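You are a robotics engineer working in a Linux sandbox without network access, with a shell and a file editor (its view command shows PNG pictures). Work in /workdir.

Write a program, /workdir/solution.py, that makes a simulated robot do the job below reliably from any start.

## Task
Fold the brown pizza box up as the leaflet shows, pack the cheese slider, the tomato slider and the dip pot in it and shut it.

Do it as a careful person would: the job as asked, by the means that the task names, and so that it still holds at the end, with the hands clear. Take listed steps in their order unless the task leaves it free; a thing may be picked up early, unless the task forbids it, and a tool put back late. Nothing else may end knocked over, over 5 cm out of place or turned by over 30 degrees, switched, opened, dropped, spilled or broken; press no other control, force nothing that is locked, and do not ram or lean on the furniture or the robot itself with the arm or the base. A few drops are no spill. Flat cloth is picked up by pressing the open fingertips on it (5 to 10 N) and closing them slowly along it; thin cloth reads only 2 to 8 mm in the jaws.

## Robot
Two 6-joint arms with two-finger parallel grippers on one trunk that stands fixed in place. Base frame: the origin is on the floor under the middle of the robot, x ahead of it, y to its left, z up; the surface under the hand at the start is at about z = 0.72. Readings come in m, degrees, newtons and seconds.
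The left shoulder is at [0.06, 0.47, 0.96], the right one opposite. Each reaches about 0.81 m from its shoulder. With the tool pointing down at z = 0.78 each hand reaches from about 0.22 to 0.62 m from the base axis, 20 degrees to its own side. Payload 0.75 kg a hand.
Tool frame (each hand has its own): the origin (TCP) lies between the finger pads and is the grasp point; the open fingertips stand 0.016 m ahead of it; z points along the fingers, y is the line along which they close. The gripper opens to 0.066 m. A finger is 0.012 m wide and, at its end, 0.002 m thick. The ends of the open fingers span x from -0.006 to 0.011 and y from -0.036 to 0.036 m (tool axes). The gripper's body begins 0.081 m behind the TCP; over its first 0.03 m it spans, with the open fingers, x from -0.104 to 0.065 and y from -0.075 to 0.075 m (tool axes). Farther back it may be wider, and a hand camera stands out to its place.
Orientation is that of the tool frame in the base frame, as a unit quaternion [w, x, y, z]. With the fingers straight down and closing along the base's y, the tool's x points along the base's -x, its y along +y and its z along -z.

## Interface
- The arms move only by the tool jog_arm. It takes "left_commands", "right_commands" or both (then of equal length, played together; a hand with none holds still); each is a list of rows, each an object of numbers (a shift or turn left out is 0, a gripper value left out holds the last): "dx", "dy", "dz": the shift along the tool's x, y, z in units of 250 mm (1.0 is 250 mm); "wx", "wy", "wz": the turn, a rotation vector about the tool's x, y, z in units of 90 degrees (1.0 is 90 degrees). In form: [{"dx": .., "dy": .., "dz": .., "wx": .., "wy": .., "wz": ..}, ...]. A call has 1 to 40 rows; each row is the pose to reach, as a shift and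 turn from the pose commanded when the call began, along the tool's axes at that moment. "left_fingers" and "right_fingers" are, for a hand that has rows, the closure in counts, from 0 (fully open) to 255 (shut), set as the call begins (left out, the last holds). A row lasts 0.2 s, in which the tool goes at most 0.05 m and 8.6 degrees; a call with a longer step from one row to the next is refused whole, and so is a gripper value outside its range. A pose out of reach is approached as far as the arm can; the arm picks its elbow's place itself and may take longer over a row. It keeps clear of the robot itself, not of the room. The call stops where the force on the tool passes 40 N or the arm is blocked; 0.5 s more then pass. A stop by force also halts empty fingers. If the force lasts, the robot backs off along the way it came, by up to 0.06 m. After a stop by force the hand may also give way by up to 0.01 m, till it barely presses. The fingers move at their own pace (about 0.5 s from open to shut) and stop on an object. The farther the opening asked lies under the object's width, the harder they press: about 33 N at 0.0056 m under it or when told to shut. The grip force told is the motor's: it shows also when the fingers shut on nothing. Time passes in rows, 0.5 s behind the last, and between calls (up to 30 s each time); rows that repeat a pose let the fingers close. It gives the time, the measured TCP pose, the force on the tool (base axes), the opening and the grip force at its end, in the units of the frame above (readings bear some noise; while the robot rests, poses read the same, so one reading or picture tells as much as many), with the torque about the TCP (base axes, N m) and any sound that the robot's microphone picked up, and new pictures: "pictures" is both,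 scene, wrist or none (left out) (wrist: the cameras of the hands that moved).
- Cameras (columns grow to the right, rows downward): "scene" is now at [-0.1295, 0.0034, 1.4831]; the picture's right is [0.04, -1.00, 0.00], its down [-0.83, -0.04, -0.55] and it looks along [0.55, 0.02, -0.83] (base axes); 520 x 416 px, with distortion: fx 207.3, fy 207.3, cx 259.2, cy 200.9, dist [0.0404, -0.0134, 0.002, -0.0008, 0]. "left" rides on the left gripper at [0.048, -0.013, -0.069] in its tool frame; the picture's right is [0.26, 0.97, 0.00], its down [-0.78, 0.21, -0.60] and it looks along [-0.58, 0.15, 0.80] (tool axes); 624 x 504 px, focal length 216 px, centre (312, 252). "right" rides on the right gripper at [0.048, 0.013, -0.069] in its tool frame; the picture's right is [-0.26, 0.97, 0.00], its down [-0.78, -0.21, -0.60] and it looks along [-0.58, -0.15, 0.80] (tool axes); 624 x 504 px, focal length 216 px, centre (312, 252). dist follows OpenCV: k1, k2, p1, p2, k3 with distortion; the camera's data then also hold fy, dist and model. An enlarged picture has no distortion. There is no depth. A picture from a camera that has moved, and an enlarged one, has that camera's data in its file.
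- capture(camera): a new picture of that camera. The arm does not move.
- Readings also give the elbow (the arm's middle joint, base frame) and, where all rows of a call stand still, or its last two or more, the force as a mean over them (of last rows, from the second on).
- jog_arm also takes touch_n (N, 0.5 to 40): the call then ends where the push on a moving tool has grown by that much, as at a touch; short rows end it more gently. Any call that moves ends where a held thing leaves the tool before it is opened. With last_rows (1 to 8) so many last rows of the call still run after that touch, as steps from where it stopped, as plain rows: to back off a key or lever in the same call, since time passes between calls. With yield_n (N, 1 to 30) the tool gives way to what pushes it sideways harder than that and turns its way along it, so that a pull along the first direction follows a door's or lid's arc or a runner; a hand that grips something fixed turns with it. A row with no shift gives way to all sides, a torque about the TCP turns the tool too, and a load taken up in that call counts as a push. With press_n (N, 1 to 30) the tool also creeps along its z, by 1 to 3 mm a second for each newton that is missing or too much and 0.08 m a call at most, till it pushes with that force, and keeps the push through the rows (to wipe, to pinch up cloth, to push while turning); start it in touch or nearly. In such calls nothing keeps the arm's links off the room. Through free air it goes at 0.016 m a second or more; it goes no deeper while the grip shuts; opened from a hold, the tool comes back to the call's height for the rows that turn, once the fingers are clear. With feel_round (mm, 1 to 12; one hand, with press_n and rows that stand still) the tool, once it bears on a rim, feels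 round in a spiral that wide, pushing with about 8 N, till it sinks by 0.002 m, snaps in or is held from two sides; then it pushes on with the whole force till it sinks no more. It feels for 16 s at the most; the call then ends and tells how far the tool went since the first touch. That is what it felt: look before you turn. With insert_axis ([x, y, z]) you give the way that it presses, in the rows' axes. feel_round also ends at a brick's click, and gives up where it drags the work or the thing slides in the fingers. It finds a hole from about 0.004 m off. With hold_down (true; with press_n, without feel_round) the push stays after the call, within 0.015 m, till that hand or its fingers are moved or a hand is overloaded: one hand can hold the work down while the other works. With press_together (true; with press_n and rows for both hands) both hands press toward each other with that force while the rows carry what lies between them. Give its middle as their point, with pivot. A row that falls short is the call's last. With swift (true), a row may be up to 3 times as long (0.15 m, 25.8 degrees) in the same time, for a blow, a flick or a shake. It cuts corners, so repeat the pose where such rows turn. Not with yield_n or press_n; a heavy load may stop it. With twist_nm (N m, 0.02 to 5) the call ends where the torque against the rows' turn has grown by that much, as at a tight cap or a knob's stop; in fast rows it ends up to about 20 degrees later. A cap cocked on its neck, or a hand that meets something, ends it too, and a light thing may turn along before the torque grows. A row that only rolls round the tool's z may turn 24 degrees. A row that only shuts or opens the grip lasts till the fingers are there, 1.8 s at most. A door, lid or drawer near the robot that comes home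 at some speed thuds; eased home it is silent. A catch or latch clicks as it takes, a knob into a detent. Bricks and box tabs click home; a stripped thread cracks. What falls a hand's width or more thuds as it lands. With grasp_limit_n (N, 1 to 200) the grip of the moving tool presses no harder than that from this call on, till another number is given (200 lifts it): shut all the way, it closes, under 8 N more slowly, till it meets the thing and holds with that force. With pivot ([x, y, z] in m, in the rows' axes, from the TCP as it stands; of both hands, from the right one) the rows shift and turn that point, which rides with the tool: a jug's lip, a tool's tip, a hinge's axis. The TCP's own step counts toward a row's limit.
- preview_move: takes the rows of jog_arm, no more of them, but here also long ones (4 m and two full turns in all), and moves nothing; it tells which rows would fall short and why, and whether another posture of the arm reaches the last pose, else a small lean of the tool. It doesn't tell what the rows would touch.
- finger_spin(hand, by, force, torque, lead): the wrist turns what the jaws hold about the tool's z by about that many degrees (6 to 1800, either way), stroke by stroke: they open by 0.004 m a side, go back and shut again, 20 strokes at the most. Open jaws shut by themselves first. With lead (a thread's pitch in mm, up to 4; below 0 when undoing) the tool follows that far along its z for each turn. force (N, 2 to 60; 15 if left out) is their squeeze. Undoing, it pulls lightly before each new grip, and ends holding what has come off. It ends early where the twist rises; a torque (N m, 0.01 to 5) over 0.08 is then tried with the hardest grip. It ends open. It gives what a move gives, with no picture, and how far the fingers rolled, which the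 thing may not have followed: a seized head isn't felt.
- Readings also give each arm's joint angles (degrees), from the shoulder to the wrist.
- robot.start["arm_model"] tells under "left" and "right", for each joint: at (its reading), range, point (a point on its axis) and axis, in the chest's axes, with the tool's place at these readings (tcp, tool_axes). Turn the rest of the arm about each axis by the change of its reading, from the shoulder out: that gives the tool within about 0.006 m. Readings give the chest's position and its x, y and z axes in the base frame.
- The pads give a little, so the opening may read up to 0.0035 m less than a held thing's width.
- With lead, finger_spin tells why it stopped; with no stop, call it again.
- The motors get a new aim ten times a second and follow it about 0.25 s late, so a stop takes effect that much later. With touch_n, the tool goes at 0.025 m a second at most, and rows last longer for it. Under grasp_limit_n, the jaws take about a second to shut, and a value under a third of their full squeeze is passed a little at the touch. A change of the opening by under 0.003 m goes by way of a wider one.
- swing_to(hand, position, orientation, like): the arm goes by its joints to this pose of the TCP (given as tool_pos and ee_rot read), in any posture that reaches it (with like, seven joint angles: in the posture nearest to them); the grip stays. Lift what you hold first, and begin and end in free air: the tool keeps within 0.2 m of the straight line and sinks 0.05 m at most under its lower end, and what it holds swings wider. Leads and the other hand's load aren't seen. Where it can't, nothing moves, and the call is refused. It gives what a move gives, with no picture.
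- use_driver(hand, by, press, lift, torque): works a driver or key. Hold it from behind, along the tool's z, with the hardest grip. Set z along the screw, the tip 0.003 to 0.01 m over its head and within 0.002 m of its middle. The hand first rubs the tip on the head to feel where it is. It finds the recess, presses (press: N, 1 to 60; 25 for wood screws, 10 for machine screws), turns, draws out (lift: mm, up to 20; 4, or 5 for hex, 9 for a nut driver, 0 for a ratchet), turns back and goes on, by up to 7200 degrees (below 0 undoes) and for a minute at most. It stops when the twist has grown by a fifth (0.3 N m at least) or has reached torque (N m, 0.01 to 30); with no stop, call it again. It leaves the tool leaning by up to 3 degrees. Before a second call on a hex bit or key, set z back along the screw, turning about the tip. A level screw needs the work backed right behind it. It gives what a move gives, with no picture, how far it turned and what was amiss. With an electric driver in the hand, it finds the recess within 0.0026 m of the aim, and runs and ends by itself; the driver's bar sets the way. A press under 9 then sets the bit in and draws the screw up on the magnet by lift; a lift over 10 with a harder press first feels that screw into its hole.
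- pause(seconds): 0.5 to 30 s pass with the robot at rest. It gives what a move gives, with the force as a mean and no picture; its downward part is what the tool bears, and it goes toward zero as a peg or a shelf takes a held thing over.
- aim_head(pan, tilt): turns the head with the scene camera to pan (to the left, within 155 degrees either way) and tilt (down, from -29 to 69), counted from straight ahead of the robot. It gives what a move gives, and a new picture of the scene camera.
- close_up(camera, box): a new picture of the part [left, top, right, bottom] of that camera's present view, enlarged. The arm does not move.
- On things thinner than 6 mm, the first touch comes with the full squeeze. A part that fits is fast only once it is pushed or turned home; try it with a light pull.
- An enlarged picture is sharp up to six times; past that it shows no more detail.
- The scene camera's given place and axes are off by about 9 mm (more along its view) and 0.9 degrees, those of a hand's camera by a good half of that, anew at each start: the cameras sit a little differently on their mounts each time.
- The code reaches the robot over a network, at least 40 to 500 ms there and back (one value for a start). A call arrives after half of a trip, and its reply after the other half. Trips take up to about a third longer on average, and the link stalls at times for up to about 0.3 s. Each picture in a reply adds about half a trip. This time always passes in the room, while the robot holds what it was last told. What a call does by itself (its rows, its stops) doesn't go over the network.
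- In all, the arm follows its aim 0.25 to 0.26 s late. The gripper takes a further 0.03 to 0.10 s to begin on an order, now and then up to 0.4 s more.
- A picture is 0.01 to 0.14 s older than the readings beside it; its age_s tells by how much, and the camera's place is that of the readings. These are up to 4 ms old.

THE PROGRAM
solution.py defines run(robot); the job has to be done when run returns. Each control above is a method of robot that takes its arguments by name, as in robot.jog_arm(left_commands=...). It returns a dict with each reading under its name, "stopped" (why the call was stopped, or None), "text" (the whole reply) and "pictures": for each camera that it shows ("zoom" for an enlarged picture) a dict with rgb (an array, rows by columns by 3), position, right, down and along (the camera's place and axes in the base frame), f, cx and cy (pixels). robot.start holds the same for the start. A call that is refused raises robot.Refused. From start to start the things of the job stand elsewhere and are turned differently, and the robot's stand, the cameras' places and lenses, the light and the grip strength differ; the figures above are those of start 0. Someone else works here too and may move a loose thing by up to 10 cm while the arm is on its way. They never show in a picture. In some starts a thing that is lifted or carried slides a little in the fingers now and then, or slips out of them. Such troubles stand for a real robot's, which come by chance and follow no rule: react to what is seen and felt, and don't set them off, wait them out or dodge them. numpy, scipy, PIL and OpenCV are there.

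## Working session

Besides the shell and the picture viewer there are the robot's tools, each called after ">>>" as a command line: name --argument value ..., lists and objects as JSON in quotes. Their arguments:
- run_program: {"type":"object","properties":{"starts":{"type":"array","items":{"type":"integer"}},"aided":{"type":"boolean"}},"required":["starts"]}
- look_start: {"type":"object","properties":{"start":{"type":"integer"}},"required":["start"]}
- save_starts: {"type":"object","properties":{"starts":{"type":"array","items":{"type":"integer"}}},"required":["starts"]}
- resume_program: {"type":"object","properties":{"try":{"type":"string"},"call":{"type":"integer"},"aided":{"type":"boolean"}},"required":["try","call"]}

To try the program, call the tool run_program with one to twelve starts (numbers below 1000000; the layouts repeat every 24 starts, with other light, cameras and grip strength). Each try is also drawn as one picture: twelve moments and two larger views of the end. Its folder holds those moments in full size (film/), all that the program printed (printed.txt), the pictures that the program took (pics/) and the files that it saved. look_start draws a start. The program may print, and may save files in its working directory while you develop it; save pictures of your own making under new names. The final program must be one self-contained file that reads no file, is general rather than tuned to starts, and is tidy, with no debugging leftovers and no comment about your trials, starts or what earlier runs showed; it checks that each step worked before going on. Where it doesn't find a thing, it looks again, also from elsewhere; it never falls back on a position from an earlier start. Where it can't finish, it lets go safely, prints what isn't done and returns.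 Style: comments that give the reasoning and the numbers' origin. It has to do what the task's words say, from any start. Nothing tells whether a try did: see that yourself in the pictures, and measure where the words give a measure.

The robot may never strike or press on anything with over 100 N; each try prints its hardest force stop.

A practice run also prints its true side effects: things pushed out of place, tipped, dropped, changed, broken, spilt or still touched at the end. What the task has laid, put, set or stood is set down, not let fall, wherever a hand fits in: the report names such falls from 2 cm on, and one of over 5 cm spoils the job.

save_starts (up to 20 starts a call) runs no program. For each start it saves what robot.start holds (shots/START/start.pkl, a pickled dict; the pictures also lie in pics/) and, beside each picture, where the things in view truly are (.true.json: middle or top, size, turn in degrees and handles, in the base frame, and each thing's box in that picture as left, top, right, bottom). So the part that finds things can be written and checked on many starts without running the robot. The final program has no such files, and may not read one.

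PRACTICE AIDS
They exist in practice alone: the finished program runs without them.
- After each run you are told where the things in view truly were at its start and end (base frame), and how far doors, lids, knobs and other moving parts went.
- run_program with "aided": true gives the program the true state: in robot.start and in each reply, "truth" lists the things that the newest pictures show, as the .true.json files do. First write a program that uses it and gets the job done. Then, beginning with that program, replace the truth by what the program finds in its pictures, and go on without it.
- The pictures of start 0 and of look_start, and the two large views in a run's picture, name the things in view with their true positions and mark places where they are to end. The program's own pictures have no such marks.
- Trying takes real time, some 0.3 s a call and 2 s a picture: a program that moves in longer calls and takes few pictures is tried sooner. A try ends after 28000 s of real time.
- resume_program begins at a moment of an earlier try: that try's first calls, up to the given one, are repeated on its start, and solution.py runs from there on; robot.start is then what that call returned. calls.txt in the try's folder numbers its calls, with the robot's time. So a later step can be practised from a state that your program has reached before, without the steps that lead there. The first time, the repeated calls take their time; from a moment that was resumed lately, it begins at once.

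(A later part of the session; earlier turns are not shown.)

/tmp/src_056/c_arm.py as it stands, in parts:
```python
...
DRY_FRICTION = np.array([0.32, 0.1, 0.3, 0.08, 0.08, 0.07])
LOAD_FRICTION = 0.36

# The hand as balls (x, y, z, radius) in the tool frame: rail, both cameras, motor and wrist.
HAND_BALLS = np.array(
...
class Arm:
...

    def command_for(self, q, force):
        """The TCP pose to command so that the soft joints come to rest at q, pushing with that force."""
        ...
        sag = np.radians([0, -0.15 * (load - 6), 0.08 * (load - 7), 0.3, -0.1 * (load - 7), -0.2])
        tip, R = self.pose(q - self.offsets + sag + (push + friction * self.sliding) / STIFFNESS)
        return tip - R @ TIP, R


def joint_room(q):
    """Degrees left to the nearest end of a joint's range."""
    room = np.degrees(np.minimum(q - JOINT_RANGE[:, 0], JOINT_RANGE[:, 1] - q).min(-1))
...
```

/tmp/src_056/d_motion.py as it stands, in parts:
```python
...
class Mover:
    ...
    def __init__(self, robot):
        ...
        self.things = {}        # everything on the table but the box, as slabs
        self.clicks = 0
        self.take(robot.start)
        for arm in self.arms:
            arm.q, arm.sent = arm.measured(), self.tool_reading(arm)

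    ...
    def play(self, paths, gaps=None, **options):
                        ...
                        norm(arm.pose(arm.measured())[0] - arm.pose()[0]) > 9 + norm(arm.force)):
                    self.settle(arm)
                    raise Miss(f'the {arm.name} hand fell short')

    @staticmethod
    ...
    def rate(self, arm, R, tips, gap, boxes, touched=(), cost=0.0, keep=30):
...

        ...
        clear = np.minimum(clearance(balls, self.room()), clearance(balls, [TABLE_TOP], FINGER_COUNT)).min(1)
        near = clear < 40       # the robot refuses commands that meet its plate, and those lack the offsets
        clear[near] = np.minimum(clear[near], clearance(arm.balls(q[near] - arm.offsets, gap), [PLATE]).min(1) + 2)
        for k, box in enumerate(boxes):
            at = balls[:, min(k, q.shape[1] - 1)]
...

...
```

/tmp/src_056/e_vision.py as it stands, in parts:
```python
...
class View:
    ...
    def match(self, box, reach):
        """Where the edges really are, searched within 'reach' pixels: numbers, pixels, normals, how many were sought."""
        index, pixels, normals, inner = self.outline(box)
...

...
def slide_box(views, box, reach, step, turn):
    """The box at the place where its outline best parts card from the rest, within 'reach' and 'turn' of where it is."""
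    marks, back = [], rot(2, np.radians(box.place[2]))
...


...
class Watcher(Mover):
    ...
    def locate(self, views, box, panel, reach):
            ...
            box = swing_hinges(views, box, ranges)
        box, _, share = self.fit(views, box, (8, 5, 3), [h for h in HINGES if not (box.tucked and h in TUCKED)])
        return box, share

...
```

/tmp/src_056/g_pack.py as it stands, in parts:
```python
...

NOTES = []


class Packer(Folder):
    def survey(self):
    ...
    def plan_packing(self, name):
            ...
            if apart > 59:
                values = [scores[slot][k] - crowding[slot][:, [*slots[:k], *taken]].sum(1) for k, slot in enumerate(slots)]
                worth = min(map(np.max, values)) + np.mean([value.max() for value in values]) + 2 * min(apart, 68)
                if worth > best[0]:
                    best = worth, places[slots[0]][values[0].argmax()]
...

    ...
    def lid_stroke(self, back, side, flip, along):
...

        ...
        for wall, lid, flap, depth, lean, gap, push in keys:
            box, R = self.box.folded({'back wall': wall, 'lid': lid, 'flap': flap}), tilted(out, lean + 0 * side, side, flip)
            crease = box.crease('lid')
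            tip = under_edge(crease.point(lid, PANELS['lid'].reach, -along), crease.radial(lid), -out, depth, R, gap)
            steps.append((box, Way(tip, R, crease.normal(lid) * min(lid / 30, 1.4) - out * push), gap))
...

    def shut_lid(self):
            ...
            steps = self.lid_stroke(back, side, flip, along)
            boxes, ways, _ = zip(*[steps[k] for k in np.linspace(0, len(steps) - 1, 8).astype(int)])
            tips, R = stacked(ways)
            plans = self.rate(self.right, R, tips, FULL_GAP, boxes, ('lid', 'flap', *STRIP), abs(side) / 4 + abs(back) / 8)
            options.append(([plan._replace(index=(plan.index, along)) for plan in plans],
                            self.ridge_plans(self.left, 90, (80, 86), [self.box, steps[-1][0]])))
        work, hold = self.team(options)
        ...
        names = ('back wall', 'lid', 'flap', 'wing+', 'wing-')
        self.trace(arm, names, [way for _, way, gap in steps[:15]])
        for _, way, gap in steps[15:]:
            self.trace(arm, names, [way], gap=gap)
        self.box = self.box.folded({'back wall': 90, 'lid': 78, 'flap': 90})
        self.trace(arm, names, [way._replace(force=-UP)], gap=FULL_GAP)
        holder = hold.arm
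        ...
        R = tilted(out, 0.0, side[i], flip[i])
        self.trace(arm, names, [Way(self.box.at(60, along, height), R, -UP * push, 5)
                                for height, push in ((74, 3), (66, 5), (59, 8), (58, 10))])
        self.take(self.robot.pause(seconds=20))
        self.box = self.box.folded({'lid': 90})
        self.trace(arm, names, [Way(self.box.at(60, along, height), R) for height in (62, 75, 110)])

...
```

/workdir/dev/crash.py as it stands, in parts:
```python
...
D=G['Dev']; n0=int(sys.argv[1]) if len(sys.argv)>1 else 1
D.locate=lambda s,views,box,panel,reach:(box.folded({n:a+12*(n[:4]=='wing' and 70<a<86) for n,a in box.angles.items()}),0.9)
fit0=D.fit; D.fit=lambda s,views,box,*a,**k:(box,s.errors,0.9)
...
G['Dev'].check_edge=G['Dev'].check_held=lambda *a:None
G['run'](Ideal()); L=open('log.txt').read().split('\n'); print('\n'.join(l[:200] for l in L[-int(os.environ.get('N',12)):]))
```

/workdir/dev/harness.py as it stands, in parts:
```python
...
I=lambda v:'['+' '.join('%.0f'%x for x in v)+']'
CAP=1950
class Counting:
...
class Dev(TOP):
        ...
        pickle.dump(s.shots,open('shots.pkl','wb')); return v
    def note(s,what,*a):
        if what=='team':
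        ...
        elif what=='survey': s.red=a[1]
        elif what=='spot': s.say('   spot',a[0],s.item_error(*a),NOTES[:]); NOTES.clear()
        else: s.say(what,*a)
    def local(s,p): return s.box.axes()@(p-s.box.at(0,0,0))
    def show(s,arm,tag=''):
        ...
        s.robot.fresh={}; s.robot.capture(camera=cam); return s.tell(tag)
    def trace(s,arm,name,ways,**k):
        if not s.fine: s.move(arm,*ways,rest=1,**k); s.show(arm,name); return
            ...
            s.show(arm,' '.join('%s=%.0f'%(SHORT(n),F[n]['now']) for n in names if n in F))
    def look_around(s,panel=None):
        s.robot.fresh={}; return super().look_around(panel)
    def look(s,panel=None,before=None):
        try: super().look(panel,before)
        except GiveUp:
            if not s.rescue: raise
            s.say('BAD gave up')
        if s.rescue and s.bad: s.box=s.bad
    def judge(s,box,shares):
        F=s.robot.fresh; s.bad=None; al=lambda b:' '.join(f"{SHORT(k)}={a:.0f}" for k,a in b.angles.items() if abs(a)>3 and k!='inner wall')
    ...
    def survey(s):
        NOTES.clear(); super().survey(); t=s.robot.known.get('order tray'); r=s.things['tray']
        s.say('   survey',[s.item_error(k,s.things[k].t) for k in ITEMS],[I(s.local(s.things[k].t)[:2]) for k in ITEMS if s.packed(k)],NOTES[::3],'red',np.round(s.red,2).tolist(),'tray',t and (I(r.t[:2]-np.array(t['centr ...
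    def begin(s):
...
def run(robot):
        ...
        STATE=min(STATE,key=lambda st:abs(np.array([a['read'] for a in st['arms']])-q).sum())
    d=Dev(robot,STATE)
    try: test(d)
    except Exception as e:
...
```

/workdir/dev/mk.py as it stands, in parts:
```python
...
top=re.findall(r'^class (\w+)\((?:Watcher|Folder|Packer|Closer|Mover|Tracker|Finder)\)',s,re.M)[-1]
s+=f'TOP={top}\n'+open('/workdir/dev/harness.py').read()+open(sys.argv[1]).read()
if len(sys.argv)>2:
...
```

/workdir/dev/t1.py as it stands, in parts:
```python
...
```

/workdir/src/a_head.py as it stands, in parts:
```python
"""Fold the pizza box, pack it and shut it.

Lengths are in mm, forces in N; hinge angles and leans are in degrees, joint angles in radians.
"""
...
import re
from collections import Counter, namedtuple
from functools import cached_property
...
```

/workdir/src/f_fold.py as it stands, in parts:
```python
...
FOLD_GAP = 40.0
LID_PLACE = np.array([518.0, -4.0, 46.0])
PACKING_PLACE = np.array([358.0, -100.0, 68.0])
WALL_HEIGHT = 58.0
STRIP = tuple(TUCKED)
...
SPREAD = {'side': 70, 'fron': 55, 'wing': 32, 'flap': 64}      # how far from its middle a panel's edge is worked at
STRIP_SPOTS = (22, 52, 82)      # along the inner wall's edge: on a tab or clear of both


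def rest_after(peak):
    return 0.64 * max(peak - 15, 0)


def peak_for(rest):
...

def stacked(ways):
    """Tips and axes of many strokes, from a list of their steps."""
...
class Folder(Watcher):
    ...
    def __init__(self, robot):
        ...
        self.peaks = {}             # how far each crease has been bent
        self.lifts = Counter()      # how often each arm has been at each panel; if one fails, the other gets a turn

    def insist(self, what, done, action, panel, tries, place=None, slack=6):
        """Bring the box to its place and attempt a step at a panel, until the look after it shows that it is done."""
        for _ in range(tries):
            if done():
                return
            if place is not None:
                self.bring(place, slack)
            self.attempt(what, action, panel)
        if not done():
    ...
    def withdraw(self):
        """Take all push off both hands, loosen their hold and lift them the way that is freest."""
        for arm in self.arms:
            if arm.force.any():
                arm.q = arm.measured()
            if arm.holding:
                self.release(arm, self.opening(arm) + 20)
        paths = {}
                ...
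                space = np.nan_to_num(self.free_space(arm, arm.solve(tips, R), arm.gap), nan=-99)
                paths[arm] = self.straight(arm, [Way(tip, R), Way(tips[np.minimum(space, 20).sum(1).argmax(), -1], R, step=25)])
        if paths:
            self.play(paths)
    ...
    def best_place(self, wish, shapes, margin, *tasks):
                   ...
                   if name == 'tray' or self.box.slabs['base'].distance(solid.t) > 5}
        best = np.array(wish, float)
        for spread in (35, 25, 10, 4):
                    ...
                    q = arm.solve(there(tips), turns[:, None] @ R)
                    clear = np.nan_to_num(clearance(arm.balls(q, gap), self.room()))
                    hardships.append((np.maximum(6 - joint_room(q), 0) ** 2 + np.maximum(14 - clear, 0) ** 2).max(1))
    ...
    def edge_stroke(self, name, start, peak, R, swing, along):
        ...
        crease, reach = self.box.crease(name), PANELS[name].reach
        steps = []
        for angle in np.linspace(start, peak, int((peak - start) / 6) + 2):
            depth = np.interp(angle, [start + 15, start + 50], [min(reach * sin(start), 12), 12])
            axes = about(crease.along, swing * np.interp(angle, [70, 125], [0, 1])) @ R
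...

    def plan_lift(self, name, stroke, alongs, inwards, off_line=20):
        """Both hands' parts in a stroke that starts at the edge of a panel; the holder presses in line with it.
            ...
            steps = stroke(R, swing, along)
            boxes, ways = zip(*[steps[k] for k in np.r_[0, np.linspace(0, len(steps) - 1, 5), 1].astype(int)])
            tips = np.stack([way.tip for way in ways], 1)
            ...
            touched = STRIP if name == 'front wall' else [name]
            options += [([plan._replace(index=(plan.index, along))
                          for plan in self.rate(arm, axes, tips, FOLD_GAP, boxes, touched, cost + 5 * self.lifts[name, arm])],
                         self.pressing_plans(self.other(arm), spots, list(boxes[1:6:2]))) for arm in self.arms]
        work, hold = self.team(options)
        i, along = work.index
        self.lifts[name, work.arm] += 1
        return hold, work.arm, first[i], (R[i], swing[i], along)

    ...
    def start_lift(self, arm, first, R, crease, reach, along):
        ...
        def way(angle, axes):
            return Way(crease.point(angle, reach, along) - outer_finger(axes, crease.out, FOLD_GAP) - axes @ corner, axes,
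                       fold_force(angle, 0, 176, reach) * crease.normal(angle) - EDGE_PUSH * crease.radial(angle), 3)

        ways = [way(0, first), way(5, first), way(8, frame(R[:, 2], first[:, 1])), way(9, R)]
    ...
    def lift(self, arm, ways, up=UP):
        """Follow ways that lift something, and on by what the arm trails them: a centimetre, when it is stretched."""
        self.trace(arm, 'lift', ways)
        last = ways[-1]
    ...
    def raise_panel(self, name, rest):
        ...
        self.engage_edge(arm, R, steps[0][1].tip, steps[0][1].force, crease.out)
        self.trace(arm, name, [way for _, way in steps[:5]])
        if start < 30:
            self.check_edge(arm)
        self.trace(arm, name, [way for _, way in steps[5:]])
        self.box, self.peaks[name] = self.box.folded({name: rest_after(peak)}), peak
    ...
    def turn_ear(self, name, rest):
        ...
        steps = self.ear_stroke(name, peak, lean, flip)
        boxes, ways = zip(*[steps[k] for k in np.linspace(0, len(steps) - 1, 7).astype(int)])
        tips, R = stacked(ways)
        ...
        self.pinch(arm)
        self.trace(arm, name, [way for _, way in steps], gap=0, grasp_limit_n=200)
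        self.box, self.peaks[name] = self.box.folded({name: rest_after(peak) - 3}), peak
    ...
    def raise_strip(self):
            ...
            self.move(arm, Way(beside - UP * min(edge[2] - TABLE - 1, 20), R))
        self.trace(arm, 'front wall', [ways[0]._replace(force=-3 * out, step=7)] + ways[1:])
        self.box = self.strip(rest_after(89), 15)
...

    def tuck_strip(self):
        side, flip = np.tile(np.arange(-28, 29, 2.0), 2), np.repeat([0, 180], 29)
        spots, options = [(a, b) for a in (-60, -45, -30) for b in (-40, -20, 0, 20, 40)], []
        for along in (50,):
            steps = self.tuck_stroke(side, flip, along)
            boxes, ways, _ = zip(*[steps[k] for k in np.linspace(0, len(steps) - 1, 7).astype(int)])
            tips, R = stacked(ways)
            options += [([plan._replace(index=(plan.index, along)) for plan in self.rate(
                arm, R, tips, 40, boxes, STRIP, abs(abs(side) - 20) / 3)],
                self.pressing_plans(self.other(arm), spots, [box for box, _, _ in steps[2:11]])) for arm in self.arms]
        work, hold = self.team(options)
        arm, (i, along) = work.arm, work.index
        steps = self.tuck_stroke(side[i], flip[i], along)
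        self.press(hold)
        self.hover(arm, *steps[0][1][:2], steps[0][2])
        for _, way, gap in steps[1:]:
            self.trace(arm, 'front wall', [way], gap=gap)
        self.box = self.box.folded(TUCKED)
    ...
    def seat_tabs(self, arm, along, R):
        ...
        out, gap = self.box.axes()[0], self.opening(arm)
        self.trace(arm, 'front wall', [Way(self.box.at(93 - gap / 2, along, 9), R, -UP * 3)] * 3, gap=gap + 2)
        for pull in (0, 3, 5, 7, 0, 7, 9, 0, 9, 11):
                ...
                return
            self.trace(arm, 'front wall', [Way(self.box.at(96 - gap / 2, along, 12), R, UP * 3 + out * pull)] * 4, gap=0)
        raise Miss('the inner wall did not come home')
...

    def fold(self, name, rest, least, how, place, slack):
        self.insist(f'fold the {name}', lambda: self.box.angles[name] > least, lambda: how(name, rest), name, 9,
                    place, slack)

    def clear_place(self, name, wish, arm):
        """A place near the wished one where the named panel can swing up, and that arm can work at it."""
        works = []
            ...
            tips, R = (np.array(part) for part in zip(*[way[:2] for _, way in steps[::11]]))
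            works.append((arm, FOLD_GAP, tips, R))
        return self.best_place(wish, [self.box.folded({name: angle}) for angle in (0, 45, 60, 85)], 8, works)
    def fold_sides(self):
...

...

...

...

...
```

```bash
cd /workdir; cat > /tmp/lead.py <<'E'
import sys,glob,pickle
exec(''.join(open(f).read() for f in sorted(glob.glob('/workdir/src/[a-c]_*.py'))))
np.set_printoptions(precision=1,suppress=True,linewidth=200)
rows=[]
for f in sorted(glob.glob('runs/056_start*/rec.pkl')):
    for n,name,q,m,sl,force,F,sent,off in pickle.load(open(f,'rb')):
        a=Arm(name); a.offsets=off; a.sliding=sl
        p,R=a.command_for(q,force); t,Rq=a.pose(q-off); lead=norm(p-(t-Rq@TIP))
        t,Rm=a.pose(m-off); real=norm(sent[0]-(t-Rm@TIP))
        rows.append((name=='left',force[2]<-13,lead,real,norm(force)))
r=np.array(rows)
for l in(1,0):
  for h in(1,0):
    s=r[(r[:,0]==l)&(r[:,1]==h)]
    print('left' if l else 'right','holder' if h else 'worker',len(s),'lead pct',np.percentile(s[:,2],[50,90,97,100]),'real',np.percentile(s[:,3],[50,90,97,100]),(s[:,2]>74).sum())
E
OMP_NUM_THREADS=1 python3 /tmp/lead.py
```

```text
left holder 332 lead pct [47.2 53.7 54.7 56. ] real [45.8 52.6 54.5 56.2] 0
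left worker 1880 lead pct [ 7.1 20.  40.1 88.1] real [ 8.3 19.8 38.7 86.4] 3
right holder 442 lead pct [18.3 35.5 37.4 41.6] real [16.8 34.2 37.1 39.5] 0
right worker 2182 lead pct [ 4.7  9.  30.2 66.2] real [ 5.9 12.4 22.8 68.1] 0
```

```bash
cd /workdir; python3 - <<'E'
def sub(f,a,b,n=1):
    s=open('src/'+f).read(); assert s.count(a)==n,(f,a,s.count(a)); open('src/'+f,'w').write(s.replace(a,b))
# a
sub('c_arm.py','''        tip, R = self.pose(q - self.offsets + sag + (push + friction * self.sliding) / STIFFNESS)
        return tip - R @ TIP, R
''','''        tip, R = self.pose(q - self.offsets + sag + (push + friction * self.sliding) / STIFFNESS)
        aim, aim_R = self.pose(q - self.offsets)
        if norm(tip - R @ TIP - aim + aim_R @ TIP) > LONGEST_LEAD:
            return self.command_for(q, force * 0.96)
        return tip - R @ TIP, R
''')
sub('c_arm.py','''LOAD_FRICTION = 0.36
''','''LOAD_FRICTION = 0.36
LONGEST_LEAD = 74.0     # the robot takes an arm that is 86 mm behind its command for blocked
''')
# b
sub('a_head.py','from collections import Counter, namedtuple','from collections import namedtuple')
sub('f_fold.py','''        self.lifts = Counter()      # how often each arm has been at each panel; if one fails, the other gets a turn
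''','''        self.shy = 0.0              # how much farther from the robot the box has to be for the present step
''')
sub('f_fold.py','touched, cost + 5 * self.lifts[name, arm])],','touched, cost + 40 * (arm is not self.lifter(name)))],')
sub('f_fold.py','''        self.lifts[name, work.arm] += 1
''','')
sub('f_fold.py','''    def plan_lift(self''','''    def lifter(self, name):
        """The arm whose wrist is well bent at a panel's edge. A straight one is stiff and jams the finger on the table."""
        return self.right if name in ('side-', 'wing-', 'flap') else self.left

    def plan_lift(self''')
sub('f_fold.py','''    def clear_place(self, name, wish, arm):
        """A place near the wished one where the named panel can swing up, and that arm can work at it."""''','''    def clear_place(self, name, wish):
        """A place near the wished one where the named panel can swing up, and a hand can work at it."""''')
sub('f_fold.py','works.append((arm, FOLD_GAP, tips, R))','works.append((self.lifter(name), FOLD_GAP, tips, R))')
sub('f_fold.py','''        for name, wish, arm, slack in (('side-', (311, -191, 45), self.right, 16),
                                       ('side+', (345, -215, 42), self.left, 6)):
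            self.fold(name, 85, 82, self.raise_panel, self.clear_place(name, wish, arm), slack)''','''        for name, wish, slack in (('side-', (311, -191, 45), 16), ('side+', (345, -215, 42), 6)):
            self.fold(name, 85, 82, self.raise_panel, self.clear_place(name, wish), slack)''')
sub('f_fold.py','''        steps = [('wing-', 83, 81, self.raise_panel, self.right, 14), ('wing+', 78, 68, self.raise_panel, self.left, 14),
                 ('flap', 20, 11, self.start_flap, self.right, 12), ('flap', 62, 55, self.raise_panel, self.right, 9),
                 ('wing+', 83, 81, self.raise_panel, self.left, 14)]        # it has been bent back as a handle
        for name, rest, least, how, arm, slack in steps:
            self.fold(name, rest, least, how, self.clear_place(name, LID_PLACE, arm), slack)''','''        steps = [('wing-', 83, 81, self.raise_panel, 14), ('wing+', 78, 68, self.raise_panel, 14),
                 ('flap', 20, 11, self.start_flap, 12), ('flap', 62, 55, self.raise_panel, 9),
                 ('wing+', 83, 81, self.raise_panel, 14)]        # it has been bent back as a handle
        for name, rest, least, how, slack in steps:
            self.fold(name, rest, least, how, self.clear_place(name, LID_PLACE), slack)''')
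# c
sub('f_fold.py','''        steps = []
        for angle in np.linspace(start, peak, int((peak - start) / 6) + 2):
            depth = np.interp(angle, [start + 15, start + 50], [min(reach * sin(start), 12), 12])''','''        # At the flap the arm is so stiff that the finger has to stay off the table, or it would jam there.
        steps, first_depth = [], np.clip(reach * sin(start) - 5 * (name == 'flap'), 0, 12)
        for angle in np.linspace(start, peak, int((peak - start) / 6) + 2):
            depth = np.interp(angle, [start + 15, start + 50], [first_depth, 12])''')
# d
sub('f_fold.py',"self.box.angles | {'back wall': max(pitch, bend)}","self.box.angles | {'back wall': max(pitch, bend), 'lid': 0}")
sub('e_vision.py','''        box, _, share = self.fit(views, box, (8, 5, 3), [h for h in HINGES if not (box.tucked and h in TUCKED)])
''','''        # Small angles are hard to tell from none, so panels that nothing has touched are taken to lie flat.
        touched = {panel} | {name for name in PANELS if abs(box.angles[name]) > 8}
        hinges = [h for h in HINGES if touched & {h, PANELS[h].parent} and not (box.tucked and h in TUCKED)]
        box, _, share = self.fit(views, box, (8, 5, 3), hinges)
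''')
# e
sub('d_motion.py','''        near = clear < 40       # the robot refuses commands that meet its plate, and those lack the offsets
        clear[near] = np.minimum(clear[near], clearance(arm.balls(q[near] - arm.offsets, gap), [PLATE]).min(1) + 2)
''','''        near = clear < 45
        clear[near] = np.minimum(clear[near], arm.off_plate(q[near], gap).min(1))
''')
sub('c_arm.py','''    def command_for(self''','''    def off_plate(self, q, gap):
        """The robot keeps a margin to its plate by its own readings, which lack the offsets: the room that leaves."""
        return clearance(self.balls(q - self.offsets, gap), [PLATE]) - 3

    def command_for(self''')
sub('f_fold.py','''clear = np.nan_to_num(clearance(arm.balls(q, gap), self.room()))''','''clear = np.nan_to_num(np.minimum(clearance(arm.balls(q, gap), self.room()), arm.off_plate(q, gap)))''')
sub('f_fold.py','''        for _ in range(tries):
            if done():
                return
            if place is not None:
                self.bring(place, slack)
''','''        self.shy = 0.0
        for _ in range(tries):
            if done():
                return
            if place is not None:
                self.bring(place + [min(self.shy, 21), 0, 0], slack)
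''')
sub('f_fold.py','''        self.shy = 0.0              # how much farther from the robot the box has to be for the present step
''','')
sub('d_motion.py','''        self.clicks = 0
''','''        self.clicks = 0
        self.shy = 0.0          # how much farther from the robot the box has to be for the present step
''')
sub('d_motion.py','''                    self.settle(arm)
                    raise Miss(f'the {arm.name} hand fell short')''','''                    self.settle(arm)
                    self.shy += 8 * ("would meet the robot's body" in self.reply['text'])
                    raise Miss(f'the {arm.name} hand fell short')''')
E
grep -n "low = " -A3 src/f_fold.py | head; grep -h "L " runs/056_start{76,81,95}/log.txt | grep -o " L=[-0-9]*" | tr -d '\n'; grep -n "flap" runs/056_start85/log.txt | cut -c1-200 | head -30
```

```text
334:        low = tip[2] - abs(R[2, 1]) * FOLD_GAP / 2 < TABLE + 2
335-        tip, down = tip + UP * 4.9 * abs(R[2, 0]), -UP * 5 * low
336-        self.hover(arm, tip + outward * 8 + UP * 12, R, FOLD_GAP)
337-        self.move(arm, Way(tip + outward * 7, R, NO_FORCE, 5), Way(tip + outward * 7, R, down), Way(tip, R, down, 4),
--
374:            low = (ways[-1].tip - arm.pose(arm.measured())[0]) @ up
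375-            if low > 2:
376-                last = last._replace(tip=last.tip + up * min(low, 18))
377-                self.trace(arm, 'lift', [last])
 L=94 L=92 L=-3 L=93105:379   ('flap', 'lid', 'back wall', 'wing+') l tip [-245 97 24] err [1 0 4] ff [0 0 0] F [-1 0 8] gap 2.4 grip 8.4
107:387 STATE flap20 t=886
110:395 miss fold the flap stopped in row 3 (right hand): the force on the tool passed its limit at 40 N (the readings are from after the stop); the commanded pose is now the measured one
114:409 miss fold the flap stopped in row 3 (right hand): the force on the tool passed its limit at 40 N (the readings are from after the stop); the commanded pose is now the measured one
118:422 miss fold the flap stopped in row 8 (right hand): the force on the tool passed its limit at 43 N (the readings are from after the stop); the commanded pose is now the measured one
122:436 miss fold the flap stopped in row 2 (right hand): the force on the tool passed its limit at 45 N (the readings are from after the stop); the commanded pose is now the measured one
126:449 miss fold the flap stopped in row 8 (right hand): the force on the tool passed its limit at 42 N (the readings are from after the stop); the commanded pose is now the measured one
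130:463 miss fold the flap stopped in row 2 (right hand): the force on the tool passed its limit at 40 N (the readings are from after the stop); the commanded pose is now the measured one
134:476 miss fold the flap stopped in row 8 (right hand): the force on the tool passed its limit at 40 N (the readings are from after the stop); the commanded pose is now the measured one
138:489 miss fold the flap stopped in row 8 (right hand): the force on the tool passed its limit at 40 N (the readings are from after the stop); the commanded pose is now the measured one
142:503 miss fold the flap stopped in row 2 (right hand): the force on the tool passed its limit at 46 N (the readings are from after the stop); the commanded pose is now the measured one
161:<run_path>.GiveUp: could not fold the flap
```

```bash
cd /workdir; cp -r src /tmp/src_056b; python3 - <<'E'
import re
def sub(f,a,b,n=1):
    s=open('src/'+f).read(); assert s.count(a)==n,(f,a,s.count(a)); open('src/'+f,'w').write(s.replace(a,b))
for f in ('e_vision.py','f_fold.py','g_pack.py'):
    s=open('src/'+f).read()
    s=re.sub(r'^ *self\.(note|show|save)\(.*\n','',s,flags=re.M)
    s=re.sub(r'^ *NOTES\.append.*\n','',s,flags=re.M).replace('NOTES = []\n\n\n','')
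    s=re.sub(r'^ *names = \(\'back wall\', \'lid\', \'flap\', \'wing\+\', \'wing-\'\)\n','',s,flags=re.M)
    open('src/'+f,'w').write(s)
F='f_fold.py'
sub(F,"self.trace(arm, 'lift', ways)","self.move(arm, *ways, rest=1)")
sub(F,"self.trace(arm, 'lift', [last])","self.move(arm, last, rest=1)")
sub(F,"self.trace(arm, name, [way for _, way in steps[:5]])","self.move(arm, *[way for _, way in steps[:5]], rest=1)")
sub(F,"self.trace(arm, name, [way for _, way in steps[5:]])","self.move(arm, *[way for _, way in steps[5:]], rest=1)")
sub(F,"self.trace(arm, name, [way for _, way in steps], gap=0, grasp_limit_n=200)","self.move(arm, *[way for _, way in steps], gap=0, rest=1, grasp_limit_n=200)")
sub(F,"self.trace(arm, 'front wall', [ways[0]._replace(force=-3 * out, step=7)] + ways[1:])","self.move(arm, ways[0]._replace(force=-3 * out, step=7), *ways[1:], rest=1)")
sub(F,"self.trace(arm, 'front wall', [way], gap=gap)","self.move(arm, way, gap=gap, rest=1)")
sub(F,"self.trace(arm, 'front wall', [Way(self.box.at(93 - gap / 2, along, 9), R, -UP * 3)] * 3, gap=gap + 2)","self.move(arm, Way(self.box.at(93 - gap / 2, along, 9), R, -UP * 3), gap=gap + 2, rest=3)")
sub(F,"self.trace(arm, 'front wall', [Way(self.box.at(96 - gap / 2, along, 12), R, UP * 3 + out * pull)] * 4, gap=0)","self.move(arm, Way(self.box.at(96 - gap / 2, along, 12), R, UP * 3 + out * pull), gap=0, rest=4)")
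sub(F,"self.trace(arm, ('back wall', 'lid', 'back ear+', 'side+', 'side-', 'front wall', 'inner wall'), ways[:13])","self.move(arm, *ways[:13], rest=1)")
sub(F,"self.trace(arm, (name, 'lid', 'back wall', 'wing+'), ways[6:-1])","self.move(arm, *ways[6:-1], rest=1)")
G='g_pack.py'
sub(G,"self.trace(arm, names, [way for _, way, gap in steps[:15]])","self.move(arm, *[way for _, way, _ in steps[:15]], rest=1)")
sub(G,"self.trace(arm, names, [way], gap=gap)","self.move(arm, way, gap=gap, rest=1)")
sub(G,"self.trace(arm, names, [way._replace(force=-UP)], gap=FULL_GAP)","self.move(arm, steps[-1][1]._replace(force=-UP), gap=FULL_GAP, rest=1)")
sub(G,"""self.trace(arm, names, [Way(self.box.at(60, along, height), R, -UP * push, 5)
                                for height, push in ((74, 3), (66, 5), (59, 8), (58, 10))])""","""self.move(arm, *[Way(self.box.at(60, along, height), R, -UP * push, 5)
                         for height, push in ((74, 3), (66, 5), (59, 8), (58, 10))], rest=1)""")
sub(G,"self.trace(arm, names, [Way(self.box.at(60, along, height), R) for height in (62, 75, 110)])","self.move(arm, *[Way(self.box.at(60, along, height), R) for height in (62, 75, 110)], rest=1)")
E
grep -n "trace\|note(\|show(\|save(\|NOTES\|local(" src/*.py; awk 'length>120{print FILENAME":"FNR": "length}' src/*.py; grep -h "check\|moved" runs/056_start*/log.txt | cut -c1-160 | head -20; grep -h " miss " runs/056_start*/log.txt | sed 's/^[0-9]* //; s/[0-9.]\+/N/g' | cut -c1-130 | sort | uniq -c | sort -rn
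```

```text
src/e_vision.py:143: 121
src/e_vision.py:221: 121
src/f_fold.py:93: 128
src/f_fold.py:295: 123
src/f_fold.py:322: 136
src/f_fold.py:345: 122
src/g_pack.py:116: 123
src/g_pack.py:187: 125
src/g_pack.py:200: 123
459    check [30. 20.  0.]
459 miss fold the flap the box has been moved
     64 miss raise the front wall stopped in row N (left hand): the arm was blocked (hand on something outside); the commanded pose is now
     17 miss fold the flap stopped in row N (right hand): the force on the tool passed its limit at N N (the readings are from after the s
      9 miss fold the back ear+ the right hand fell short
      6 miss fold the side- the edge slipped off the finger
      4 miss raise the front wall stopped in row N (right hand): the force on the tool passed its limit at N N (the readings are from afte
      3 miss fold the side+ the edge slipped off the finger
      2 miss raise the front wall the edge slipped off the finger
      2 miss fold the wing+ the edge slipped off the finger
      1 miss slide the box stopped in row N (right hand): the force on the tool passed its limit at N N (the readings are from after the s
      1 miss fold the wing- the edge slipped off the finger
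      1 miss fold the flap the box has been moved
      1 miss fold the back ear+ the jaws shut on nothing
```

```bash
cd /workdir; python3 - <<'E'
def sub(f,a,b,n=1):
    s=open('src/'+f).read(); assert s.count(a)==n,(f,a,s.count(a)); open('src/'+f,'w').write(s.replace(a,b))
V,F,G='e_vision.py','f_fold.py','g_pack.py'
sub('a_head.py','''"""Fold the pizza box, pack it and shut it.

Lengths''','''"""Fold the pizza box as its leaflet shows, pack it and shut it.

The program keeps a model of the box: its place on the table and the angle of every crease. It first
calibrates both arms and all cameras on the flat blank. For each step it then slides the box to where the
hands have room, plans both hands' parts against the model, plays them, and fits the model to new pictures.
A step is tried again until those pictures (for the tabs, their clicks) show that it is done.

Lengths''')
sub(V,'''"""Where the edges really are, searched within 'reach' pixels: numbers, pixels, normals, how many were sought."""''','''"""Where the edges really are, within 'reach' pixels: numbers, pixels, normals, and how many were sought."""''')
sub(V,'''"""The box at the place where its outline best parts card from the rest, within 'reach' and 'turn' of where it is."""''','''"""The box where its outline best parts card from the rest, within 'reach' and 'turn' of its place."""''')
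sub(F,'''                paths[arm] = self.straight(arm, [Way(tip, R), Way(tips[np.minimum(space, 20).sum(1).argmax(), -1], R, step=25)])
''','''                freest = np.minimum(space, 20).sum(1).argmax()
                paths[arm] = self.straight(arm, [Way(tip, R), Way(tips[freest, -1], R, step=25)])
''')
sub(F,'''"""The arm whose wrist is well bent at a panel's edge. A straight one is stiff and jams the finger on the table."""''','''"""The arm whose wrist is well bent at a panel's edge. A straight one is stiff and jams on the table."""''')
sub(F,'''            options += [([plan._replace(index=(plan.index, along))
                          for plan in self.rate(arm, axes, tips, FOLD_GAP, boxes, touched, cost + 40 * (arm is not self.lifter(name)))],
                         self.pressing_plans(self.other(arm), spots, list(boxes[1:6:2]))) for arm in self.arms]
''','''            for arm in self.arms:
                plans = self.rate(arm, axes, tips, FOLD_GAP, boxes, touched, cost + 40 * (arm is not self.lifter(name)))
                options.append(([plan._replace(index=(plan.index, along)) for plan in plans],
                                self.pressing_plans(self.other(arm), spots, list(boxes[1:6:2]))))
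''')
sub(F,'''            return Way(crease.point(angle, reach, along) - outer_finger(axes, crease.out, FOLD_GAP) - axes @ corner, axes,
                       fold_force(angle, 0, 176, reach) * crease.normal(angle) - EDGE_PUSH * crease.radial(angle), 3)
''','''            tip = crease.point(angle, reach, along) - outer_finger(axes, crease.out, FOLD_GAP) - axes @ corner
            force = fold_force(angle, 0, 176, reach) * crease.normal(angle) - EDGE_PUSH * crease.radial(angle)
            return Way(tip, axes, force, 3)
''')
sub(G,'''                values = [scores[slot][k] - crowding[slot][:, [*slots[:k], *taken]].sum(1) for k, slot in enumerate(slots)]
''','''                values = [scores[slot][k] - crowding[slot][:, [*slots[:k], *taken]].sum(1)
                          for k, slot in enumerate(slots)]
''')
sub(G,'''            box, R = self.box.folded({'back wall': wall, 'lid': lid, 'flap': flap}), tilted(out, lean + 0 * side, side, flip)
            crease = box.crease('lid')
''','''            box = self.box.folded({'back wall': wall, 'lid': lid, 'flap': flap})
            crease, R = box.crease('lid'), tilted(out, lean + 0 * side, side, flip)
''')
sub(G,'''            plans = self.rate(self.right, R, tips, FULL_GAP, boxes, ('lid', 'flap', *STRIP), abs(side) / 4 + abs(back) / 8)
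''','''            plans = self.rate(self.right, R, tips, FULL_GAP, boxes, ('lid', 'flap', *STRIP),
                              abs(side) / 4 + abs(back) / 8)
''')
# tuck_strip
sub(F,'''    def tuck_strip(self):
        side, flip = np.tile(np.arange(-28, 29, 2.0), 2), np.repeat([0, 180], 29)
        spots, options = [(a, b) for a in (-60, -45, -30) for b in (-40, -20, 0, 20, 40)], []
        for along in (50,):
            steps = self.tuck_stroke(side, flip, along)
            boxes, ways, _ = zip(*[steps[k] for k in np.linspace(0, len(steps) - 1, 7).astype(int)])
            tips, R = stacked(ways)
            options += [([plan._replace(index=(plan.index, along)) for plan in self.rate(
                arm, R, tips, 40, boxes, STRIP, abs(abs(side) - 20) / 3)],
                self.pressing_plans(self.other(arm), spots, [box for box, _, _ in steps[2:11]])) for arm in self.arms]
        work, hold = self.team(options)
        arm, (i, along) = work.arm, work.index
        steps = self.tuck_stroke(side[i], flip[i], along)
''','''    def tuck_strip(self):
        """Fold the wall top over and the inner wall down, working in line with a tab."""
        side, flip, along = np.tile(np.arange(-28, 29, 2.0), 2), np.repeat([0, 180], 29), 50
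        spots = [(u, v) for u in (-60, -45, -30) for v in (-40, -20, 0, 20, 40)]
        steps = self.tuck_stroke(side, flip, along)
        boxes, ways, _ = zip(*some_of(steps, 7))
        tips, R = stacked(ways)
        work, hold = self.team([(self.rate(arm, R, tips, 40, boxes, STRIP, abs(abs(side) - 20) / 3),
                                 self.pressing_plans(self.other(arm), spots, [box for box, _, _ in steps[2:11]]))
                                for arm in self.arms])
        arm, steps = work.arm, self.tuck_stroke(side[work.index], flip[work.index], along)
''')
sub(F,"zip(*[steps[k] for k in np.linspace(0, len(steps) - 1, 7).astype(int)])","zip(*some_of(steps, 7))")
sub(F,"zip(*[steps[k] for k in np.r_[0, np.linspace(0, len(steps) - 1, 5), 1].astype(int)])","zip(steps[0], *some_of(steps, 5), steps[1])")
sub(G,"zip(*[steps[k] for k in np.linspace(0, len(steps) - 1, 8).astype(int)])","zip(*some_of(steps, 8))")
sub(F,'''def stacked(ways):''','''def some_of(steps, count):
    """Evenly spaced steps of a stroke, enough to plan it by."""
    return [steps[k] for k in np.linspace(0, len(steps) - 1, count).astype(int)]


def stacked(ways):''')
# places
sub(F,'''LID_PLACE = np.array([518.0, -4.0, 46.0])
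PACKING_PLACE = np.array([358.0, -100.0, 68.0])
''','')
sub(F,'''STRIP_SPOTS = (22, 52, 82)      # along the inner wall's edge: on a tab or clear of both
''','''STRIP_SPOTS = (22, 52, 82)      # along the inner wall's edge: on a tab or clear of both
# Where the box is wished to be (x, y, heading) for each part of the work. They follow from the robot's build:
# there both arms reach with bent wrists, and the panels that rise pass its plate. best_place fits them to the room.
PLACES = {name: np.array(place, float) for name, place in {
    'side-': (311, -191, 45), 'side+': (345, -215, 42), 'back ear+': (378, -205, 46), 'ears': (305, -160, 47),
    'front wall': (310, -175, 48), 'lid': (518, -4, 46), 'packing': (358, -100, 68)}.items()}
''')
sub(F,'''        for name, wish, slack in (('side-', (311, -191, 45), 16), ('side+', (345, -215, 42), 6)):
            self.fold(name, 85, 82, self.raise_panel, self.clear_place(name, wish), slack)''','''        for name, slack in (('side-', 16), ('side+', 6)):
            self.fold(name, 85, 82, self.raise_panel, self.clear_place(name, PLACES[name]), slack)''')
sub(F,"self.best_place((378, -205, 46),","self.best_place(PLACES['back ear+'],")
sub(F,"self.best_place((305, -160, 47),","self.best_place(PLACES['ears'],")
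sub(F,"self.best_place((310, -175, 48),","self.best_place(PLACES['front wall'],")
sub(F,"LID_PLACE","PLACES['lid']",2); sub(F,"PACKING_PLACE","PLACES['packing']"); sub(G,"PACKING_PLACE","PLACES['packing']",2)
sub(F,"best = np.array(wish, float)","best = wish")
sub(F,'''    def start_flap(self, name, rest):''','''    def start_flap(self, name, rest=20):''')
sub(F,'''    def fold_lid(self):''','''    def raise_flap(self, name, rest):
        if self.box.angles[name] > 11:      # its edge is then high enough for a finger
            self.raise_panel(name, rest)
        else:
            self.start_flap(name)

    def fold_lid(self):''')
sub(F,'''                 ('flap', 20, 11, self.start_flap, 12), ('flap', 62, 55, self.raise_panel, 9),
''','''                 ('flap', 62, 55, self.raise_flap, 10),
''')
sub(F,'''    def fold(self, name, rest, least, how, place, slack):
''','''    def fold(self, name, rest, least, how, place, slack):
        """Fold a panel so that it should rest at 'rest', until the pictures show it beyond 'least'."""
''')
E
awk 'length>120{print FILENAME":"FNR": "length}' src/*.py; python3 -m pyflakes --version 2>&1 | head -1; grep -n "^    def \|^def " -A1 src/*.py | grep -v '"""' | grep -c def
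```

```text
python3.13: No module named pyflakes
180
```

```bash
cd /workdir; cp dev/harness.py /tmp/harness_056.py; python3 - <<'E'
s=open('dev/harness.py').read()
a=s.index("    def note(s,what,*a):"); b=s.index("    def local(s,p)")
s=s[:a]+'''    def team(s,options):
        w,h=super().team(options)
        d=lambda p:f"{p.arm.name[0]} {p.score:.0f} at {I(s.local(p.tips[0])[:2])} z {I(100*(s.box.axes()@p.R.reshape(-1,3,3)[-1][:,2])[:2])}"
        s.say(f'team apart {arm_to_arm(w.balls[:,None],h.balls).min():.0f}:',d(w),'|',d(h)); return w,h
    def grab(s,plan,force): s.say('hold',round(plan.score),plan.arm.name); return super().grab(plan,force)
    def locate(s,*a): r=super().locate(*a); s.shares.append(r[1]); return r
    def fit(s,*a,**k):
        r=super().fit(*a,**k)
        if 'doubt' in k: s.say('calibration',r[2])
        return r
    def spot(s,arm,name): f=super().spot(arm,name); s.say('   spot',name,s.item_error(name,f)); return f
    def plan_packing(s,name):
        p,q=super().plan_packing(name); s.say('carry',name,p.arm.name,round(p.score),round(q.score),'lean %.0f'%np.degrees(np.arccos(-p.R[2,2])),'slot',I(s.local(q.tips[0]-q.R@TIP))); return p,q
    def insist(s,what,*a,**k): s.say('STEP',what); super().insist(what,*a,**k); s.saves=getattr(s,'saves',0)+1; s.save('%d'%s.robot.n)
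    def attempt(s,what,*a):
        super().attempt(what,*a)
        if what[:4]=='pack': s.save('%d'%s.robot.n)
    def move(s,arm,*ways,**k):
        super().move(arm,*ways,**k)
        if s.box and k.get('rest') and (arm.force.any() or arm.holding or len(ways)>1): s.show(arm)
'''+s[b:]
a=s.index("    def trace(s,arm"); b=s.index("    def look_around(")
s=s[:a]+s[b:]
s=s.replace('''        try: super().look(panel,before)
        except GiveUp:
            if not s.rescue: raise
            s.say('BAD gave up')
        if s.rescue and s.bad: s.box=s.bad
''','''        s.shares=[]
        try: super().look(panel,before)
        finally: s.judge(s.box,s.shares)
''')
s=s.replace("NOTES.clear(); super().survey()","super().survey()").replace(",NOTES[::3],'red',np.round(s.red,2).tolist()","").replace("; NOTES.clear()","")
s=s.replace("    d=Dev(robot,STATE)\n","    d=Dev(robot,STATE); globals()['print']=lambda *a:d.say('miss',*a)\n")
s=s.replace("CAP=1950","CAP=2600")
open('dev/harness.py','w').write(s)
s=open('dev/t1.py').read(); import re
s=re.sub(r"; d\.save\('\w+'\)","",s); open('dev/t1.py','w').write(s)
s=open('dev/crash.py').read(); s=s.replace("G['run'](Ideal());","import builtins; G['run'](Ideal()); print=builtins.print;").replace("box.angles.items()}),0.9)","box.angles.items()}),0.9)"); open('dev/crash.py','w').write(s)
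E
python3 dev/mk.py dev/t1.py; time N=400 OMP_NUM_THREADS=1 python3 dev/crash.py 7 | grep -v " tip \[" | cut -c1-150 | tail -70
```

```text
Traceback (most recent call last):
  File "/workdir/solution.py", line 2231, in run
    try: test(d)
         ~~~~^^^
  File "/workdir/solution.py", line 2237, in test
    if not STATE: d.begin()
                  ~~~~~~~^^
  File "/workdir/solution.py", line 2218, in begin
    s.say('cal',I(s.box.place),'off truth',s.off,'leaflet',t and I(L.world([0,0,60])-np.array(t['centre'])*1000),'offsets',I(np.degrees(s.left.offsets)),I(np.degrees(s.right.offsets)))
    ~~~~~^^^^^^^^^^^^^^^^^^^^^^^^^^^^^^^^^^^^^^^^^^^^^^^^^^^^^^^^^^^^^^^^^^^^^^^^^^^^^^^^^^^^^^^^^^^^^^^^^^^^^^^^^^^^^^^^^^^^^^^^^^^^^^^^^^^^^^^^^^^^^^^^^^^^^^^^^^^^^^^^^^^^^^^^^^^^^^^
  File "/workdir/solution.py", line 2142, in say
    def say(s,*a): print(s.robot.n,*a,file=s.log,flush=True)
                   ~~~~~^^^^^^^^^^^^^^^^^^^^^^^^^^^^^^^^^^^^
TypeError: run.<locals>.<lambda>() got an unexpected keyword argument 'file'

During handling of the above exception, another exception occurred:

Traceback (most recent call last):
  File "/workdir/dev/crash.py", line 42, in <module>
    import builtins; G['run'](Ideal()); print=builtins.print; L=open('log.txt').read().split('\n'); print('\n'.join(l[:200] for l in L[-int(os.environ.get('N',12)):]))
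                     ~~~~~~~~^^^^^^^^^
  File "/workdir/solution.py", line 2233, in run
    import traceback; d.say(traceback.format_exc()[-900:])
                      ~~~~~^^^^^^^^^^^^^^^^^^^^^^^^^^^^^^^
  File "/workdir/solution.py", line 2142, in say
    def say(s,*a): print(s.robot.n,*a,file=s.log,flush=True)
                   ~~~~~^^^^^^^^^^^^^^^^^^^^^^^^^^^^^^^^^^^^
TypeError: run.<locals>.<lambda>() got an unexpected keyword argument 'file'

real	0m1.999s
user	0m1.604s
sys	0m0.282s
```

```bash
cd /workdir; sed -i 's/    def say(s,\*a): print(s.robot.n/    def say(s,*a): _print(s.robot.n/; s/^CAP=2600/CAP=2600; _print=print/' dev/harness.py; python3 dev/mk.py dev/t1.py; time N=400 OMP_NUM_THREADS=1 python3 dev/crash.py 7 | grep -v " tip \[" | cut -c1-150 | tail -90
```

```text
40 cal [344 -236 51] off truth [0. 0. 0.] leaflet None offsets [0 0 0 0 0 0] [0 0 0 0 0 0]
40 STATE cal t=80
40 STEP fold the side-
40 team apart 121: l 28 at [120 130] z [-43 -23] | r 26 at [-120 -80] z [-19 -14]
56    L [] [ 311. -191.   45.] b 
56 team apart 33: r 24 at [70 -140] z [30 18] | l 27 at [90 58] z [-27 -37]
79    L [] [ 311. -191.   45.] b S-=85
79 STATE 79 t=169
79 STEP fold the side+
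79 hold 31 right
92    L [] [ 367.  -215.2   42.2] b S-=85
92 team apart 31: l 18 at [35 140] z [-30 -26] | r 29 at [15 -44] z [6 10]
114    L [] [ 367.  -215.2   42.2] b S+=85 S-=85
114 STATE 114 t=243
114 STEP fold the back ear+
114 hold 30 right
128    L [] [ 393.7 -216.4   41.7] b S+=85 S-=85
128 team apart 76: r 20 at [-129 101] z [10 -9] | l 13 at [193 68] z [23 -50]
146    L [] [ 393.7 -216.4   41.7] b S+=85 BE+=87 S-=85
146 STATE 146 t=322
146 STEP fold the front ear+
146 hold 29 right
159    L [] [ 317.8 -161.3   47. ] b S+=85 BE+=87 S-=85
159 team apart 35: l 23 at [131 101] z [-24 -16] | r 29 at [-40 -0] z [-10 28]
178    L [] [ 317.8 -161.3   47. ] b S+=85 FE+=87 BE+=87 S-=85
178 STATE 178 t=404
178 STEP fold the front ear-
178 team apart 45: r 25 at [132 -101] z [-37 21] | l 31 at [193 68] z [-10 -14]
196    L [] [ 317.8 -161.3   47. ] b S+=85 FE+=87 BE+=87 S-=85 FE-=87
196 STATE 196 t=453
196 STEP fold the back ear-
196 team apart 162: r 31 at [-127 -100] z [0 5] | l 30 at [178 68] z [-16 -19]
214    L [] [ 317.8 -161.3   47. ] b S+=85 FE+=87 BE+=87 S-=85 FE-=87 BE-=87
214 STATE 214 t=503
214 STEP raise the front wall
214 hold 30 right
227    L [] [ 313.2 -176.6   48. ] b S+=85 FE+=87 BE+=87 S-=85 FE-=87 BE-=87
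227 team apart 36: l 21 at [193 82] z [-22 -30] | r 26 at [-58 62] z [-19 32]
244    L [] [ 313.2 -176.6   48. ] b FW=47 WT=8 S+=85 FE+=87 BE+=87 S-=85 FE-=87 BE-=87
244 STATE 244 t=570
244 STEP fold the inner wall down until both tabs click
244 team apart 44: l 23 at [196 50] z [-7 -34] | r 29 at [-60 0] z [-2 7]
272    L [] [ 313.2 -176.6   48. ] b FW=90 WT=75 S+=85 FE+=87 BE+=87 S-=85 FE-=87 BE-=87
272 hold 31 right
289    L [] [ 313.2 -176.6   48. ] b FW=90 WT=75 S+=85 FE+=87 BE+=87 S-=85 FE-=87 BE-=87
289 STATE 289 t=644
289 STEP fold the back wall
289 hold 25 right
305    L [] [518.  -4.  46.] l FW=90 WT=75 BW=36 S+=85 FE+=87 BE+=87 S-=85 FE-=87 BE-=87
305 STATE 305 t=689
305 STEP fold the wing-
305 team apart 62: r 27 at [-216 -124] z [29 17] | l 26 at [-196 63] z [2 -57]
327    L [] [518.  -4.  46.] l FW=90 WT=75 BW=36 S+=85 FE+=87 BE+=87 S-=85 FE-=87 BE-=87 W-=95
327 STATE 327 t=749
327 STEP fold the wing+
327 team apart 27: l 9 at [-216 125] z [-39 -34] | r 30 at [-216 -28] z [13 14]
349    L [] [518.  -4.  46.] l FW=90 WT=75 BW=36 S+=85 FE+=87 BE+=87 W+=90 S-=85 FE-=87 BE-=87 W-=95
349 STATE 349 t=802
349 STEP fold the flap
349 team apart 43: l -0 at [-250 109] z [-17 -27] | r 29 at [-344 -5] z [2 19]
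353 hold 0 left
370    L [] [518.  -4.  46.] l FW=90 WT=75 BW=36 F=20 S+=85 FE+=87 BE+=87 W+=90 S-=85 FE-=87 BE-=87 W-=95
370 team apart 57: r 25 at [-356 -32] z [25 34] | l 10 at [-200 13] z [-30 -45]
387    L [] [518.  -4.  46.] l FW=90 WT=75 BW=36 F=62 S+=85 FE+=87 BE+=87 W+=90 S-=85 FE-=87 BE-=87 W-=95
387 STATE 387 t=877
387 STEP fold the wing+
387 STATE 387 t=877
387 STEP put the box on its base
387 hold 28 right
401    L [] [ 360.  -101.9   68.4] b FW=90 WT=75 BW=36 F=62 S+=85 FE+=87 BE+=87 W+=90 S-=85 FE-=87 BE-=87 W-=95
401 STATE 401 t=906
401 carry cheese slider left 26 21 lean 10 slot [38 25 30]
418    L [] [ 360.  -101.9   68.4] b FW=90 WT=75 BW=36 F=62 S+=85 FE+=87 BE+=87 W+=90 S-=85 FE-=87 BE-=87 W-=95
418 STATE 418 t=937
418 carry tomato slider left 23 20 lean 32 slot [-42 -0 30]
435    L [] [ 360.  -101.9   68.4] b FW=90 WT=75 BW=36 F=62 S+=85 FE+=87 BE+=87 W+=90 S-=85 FE-=87 BE-=87 W-=95
435 STATE 435 t=963
435 carry dip pot right 19 23 lean 18 slot [18 -50 30]
452    L [] [ 360.  -101.9   68.4] b FW=90 WT=75 BW=36 F=62 S+=85 FE+=87 BE+=87 W+=90 S-=85 FE-=87 BE-=87 W-=95
452 STATE 452 t=989
452 STEP shut the lid
452 team apart 52: r 22 at [-243 -30] z [-17 5] | l 16 at [90 86] z [-9 -53]
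478    L [] [ 360.  -101.9   68.4] b FW=90 WT=75 BW=90 L=90 F=90 S+=85 FE+=87 BE+=87 W+=90 S-=85 FE-=87 BE-=87 W-=95
478 STATE 478 t=1061
480 END t=1068 cpu 46

real	0m46.369s
user	0m43.996s
sys	0m2.287s
```

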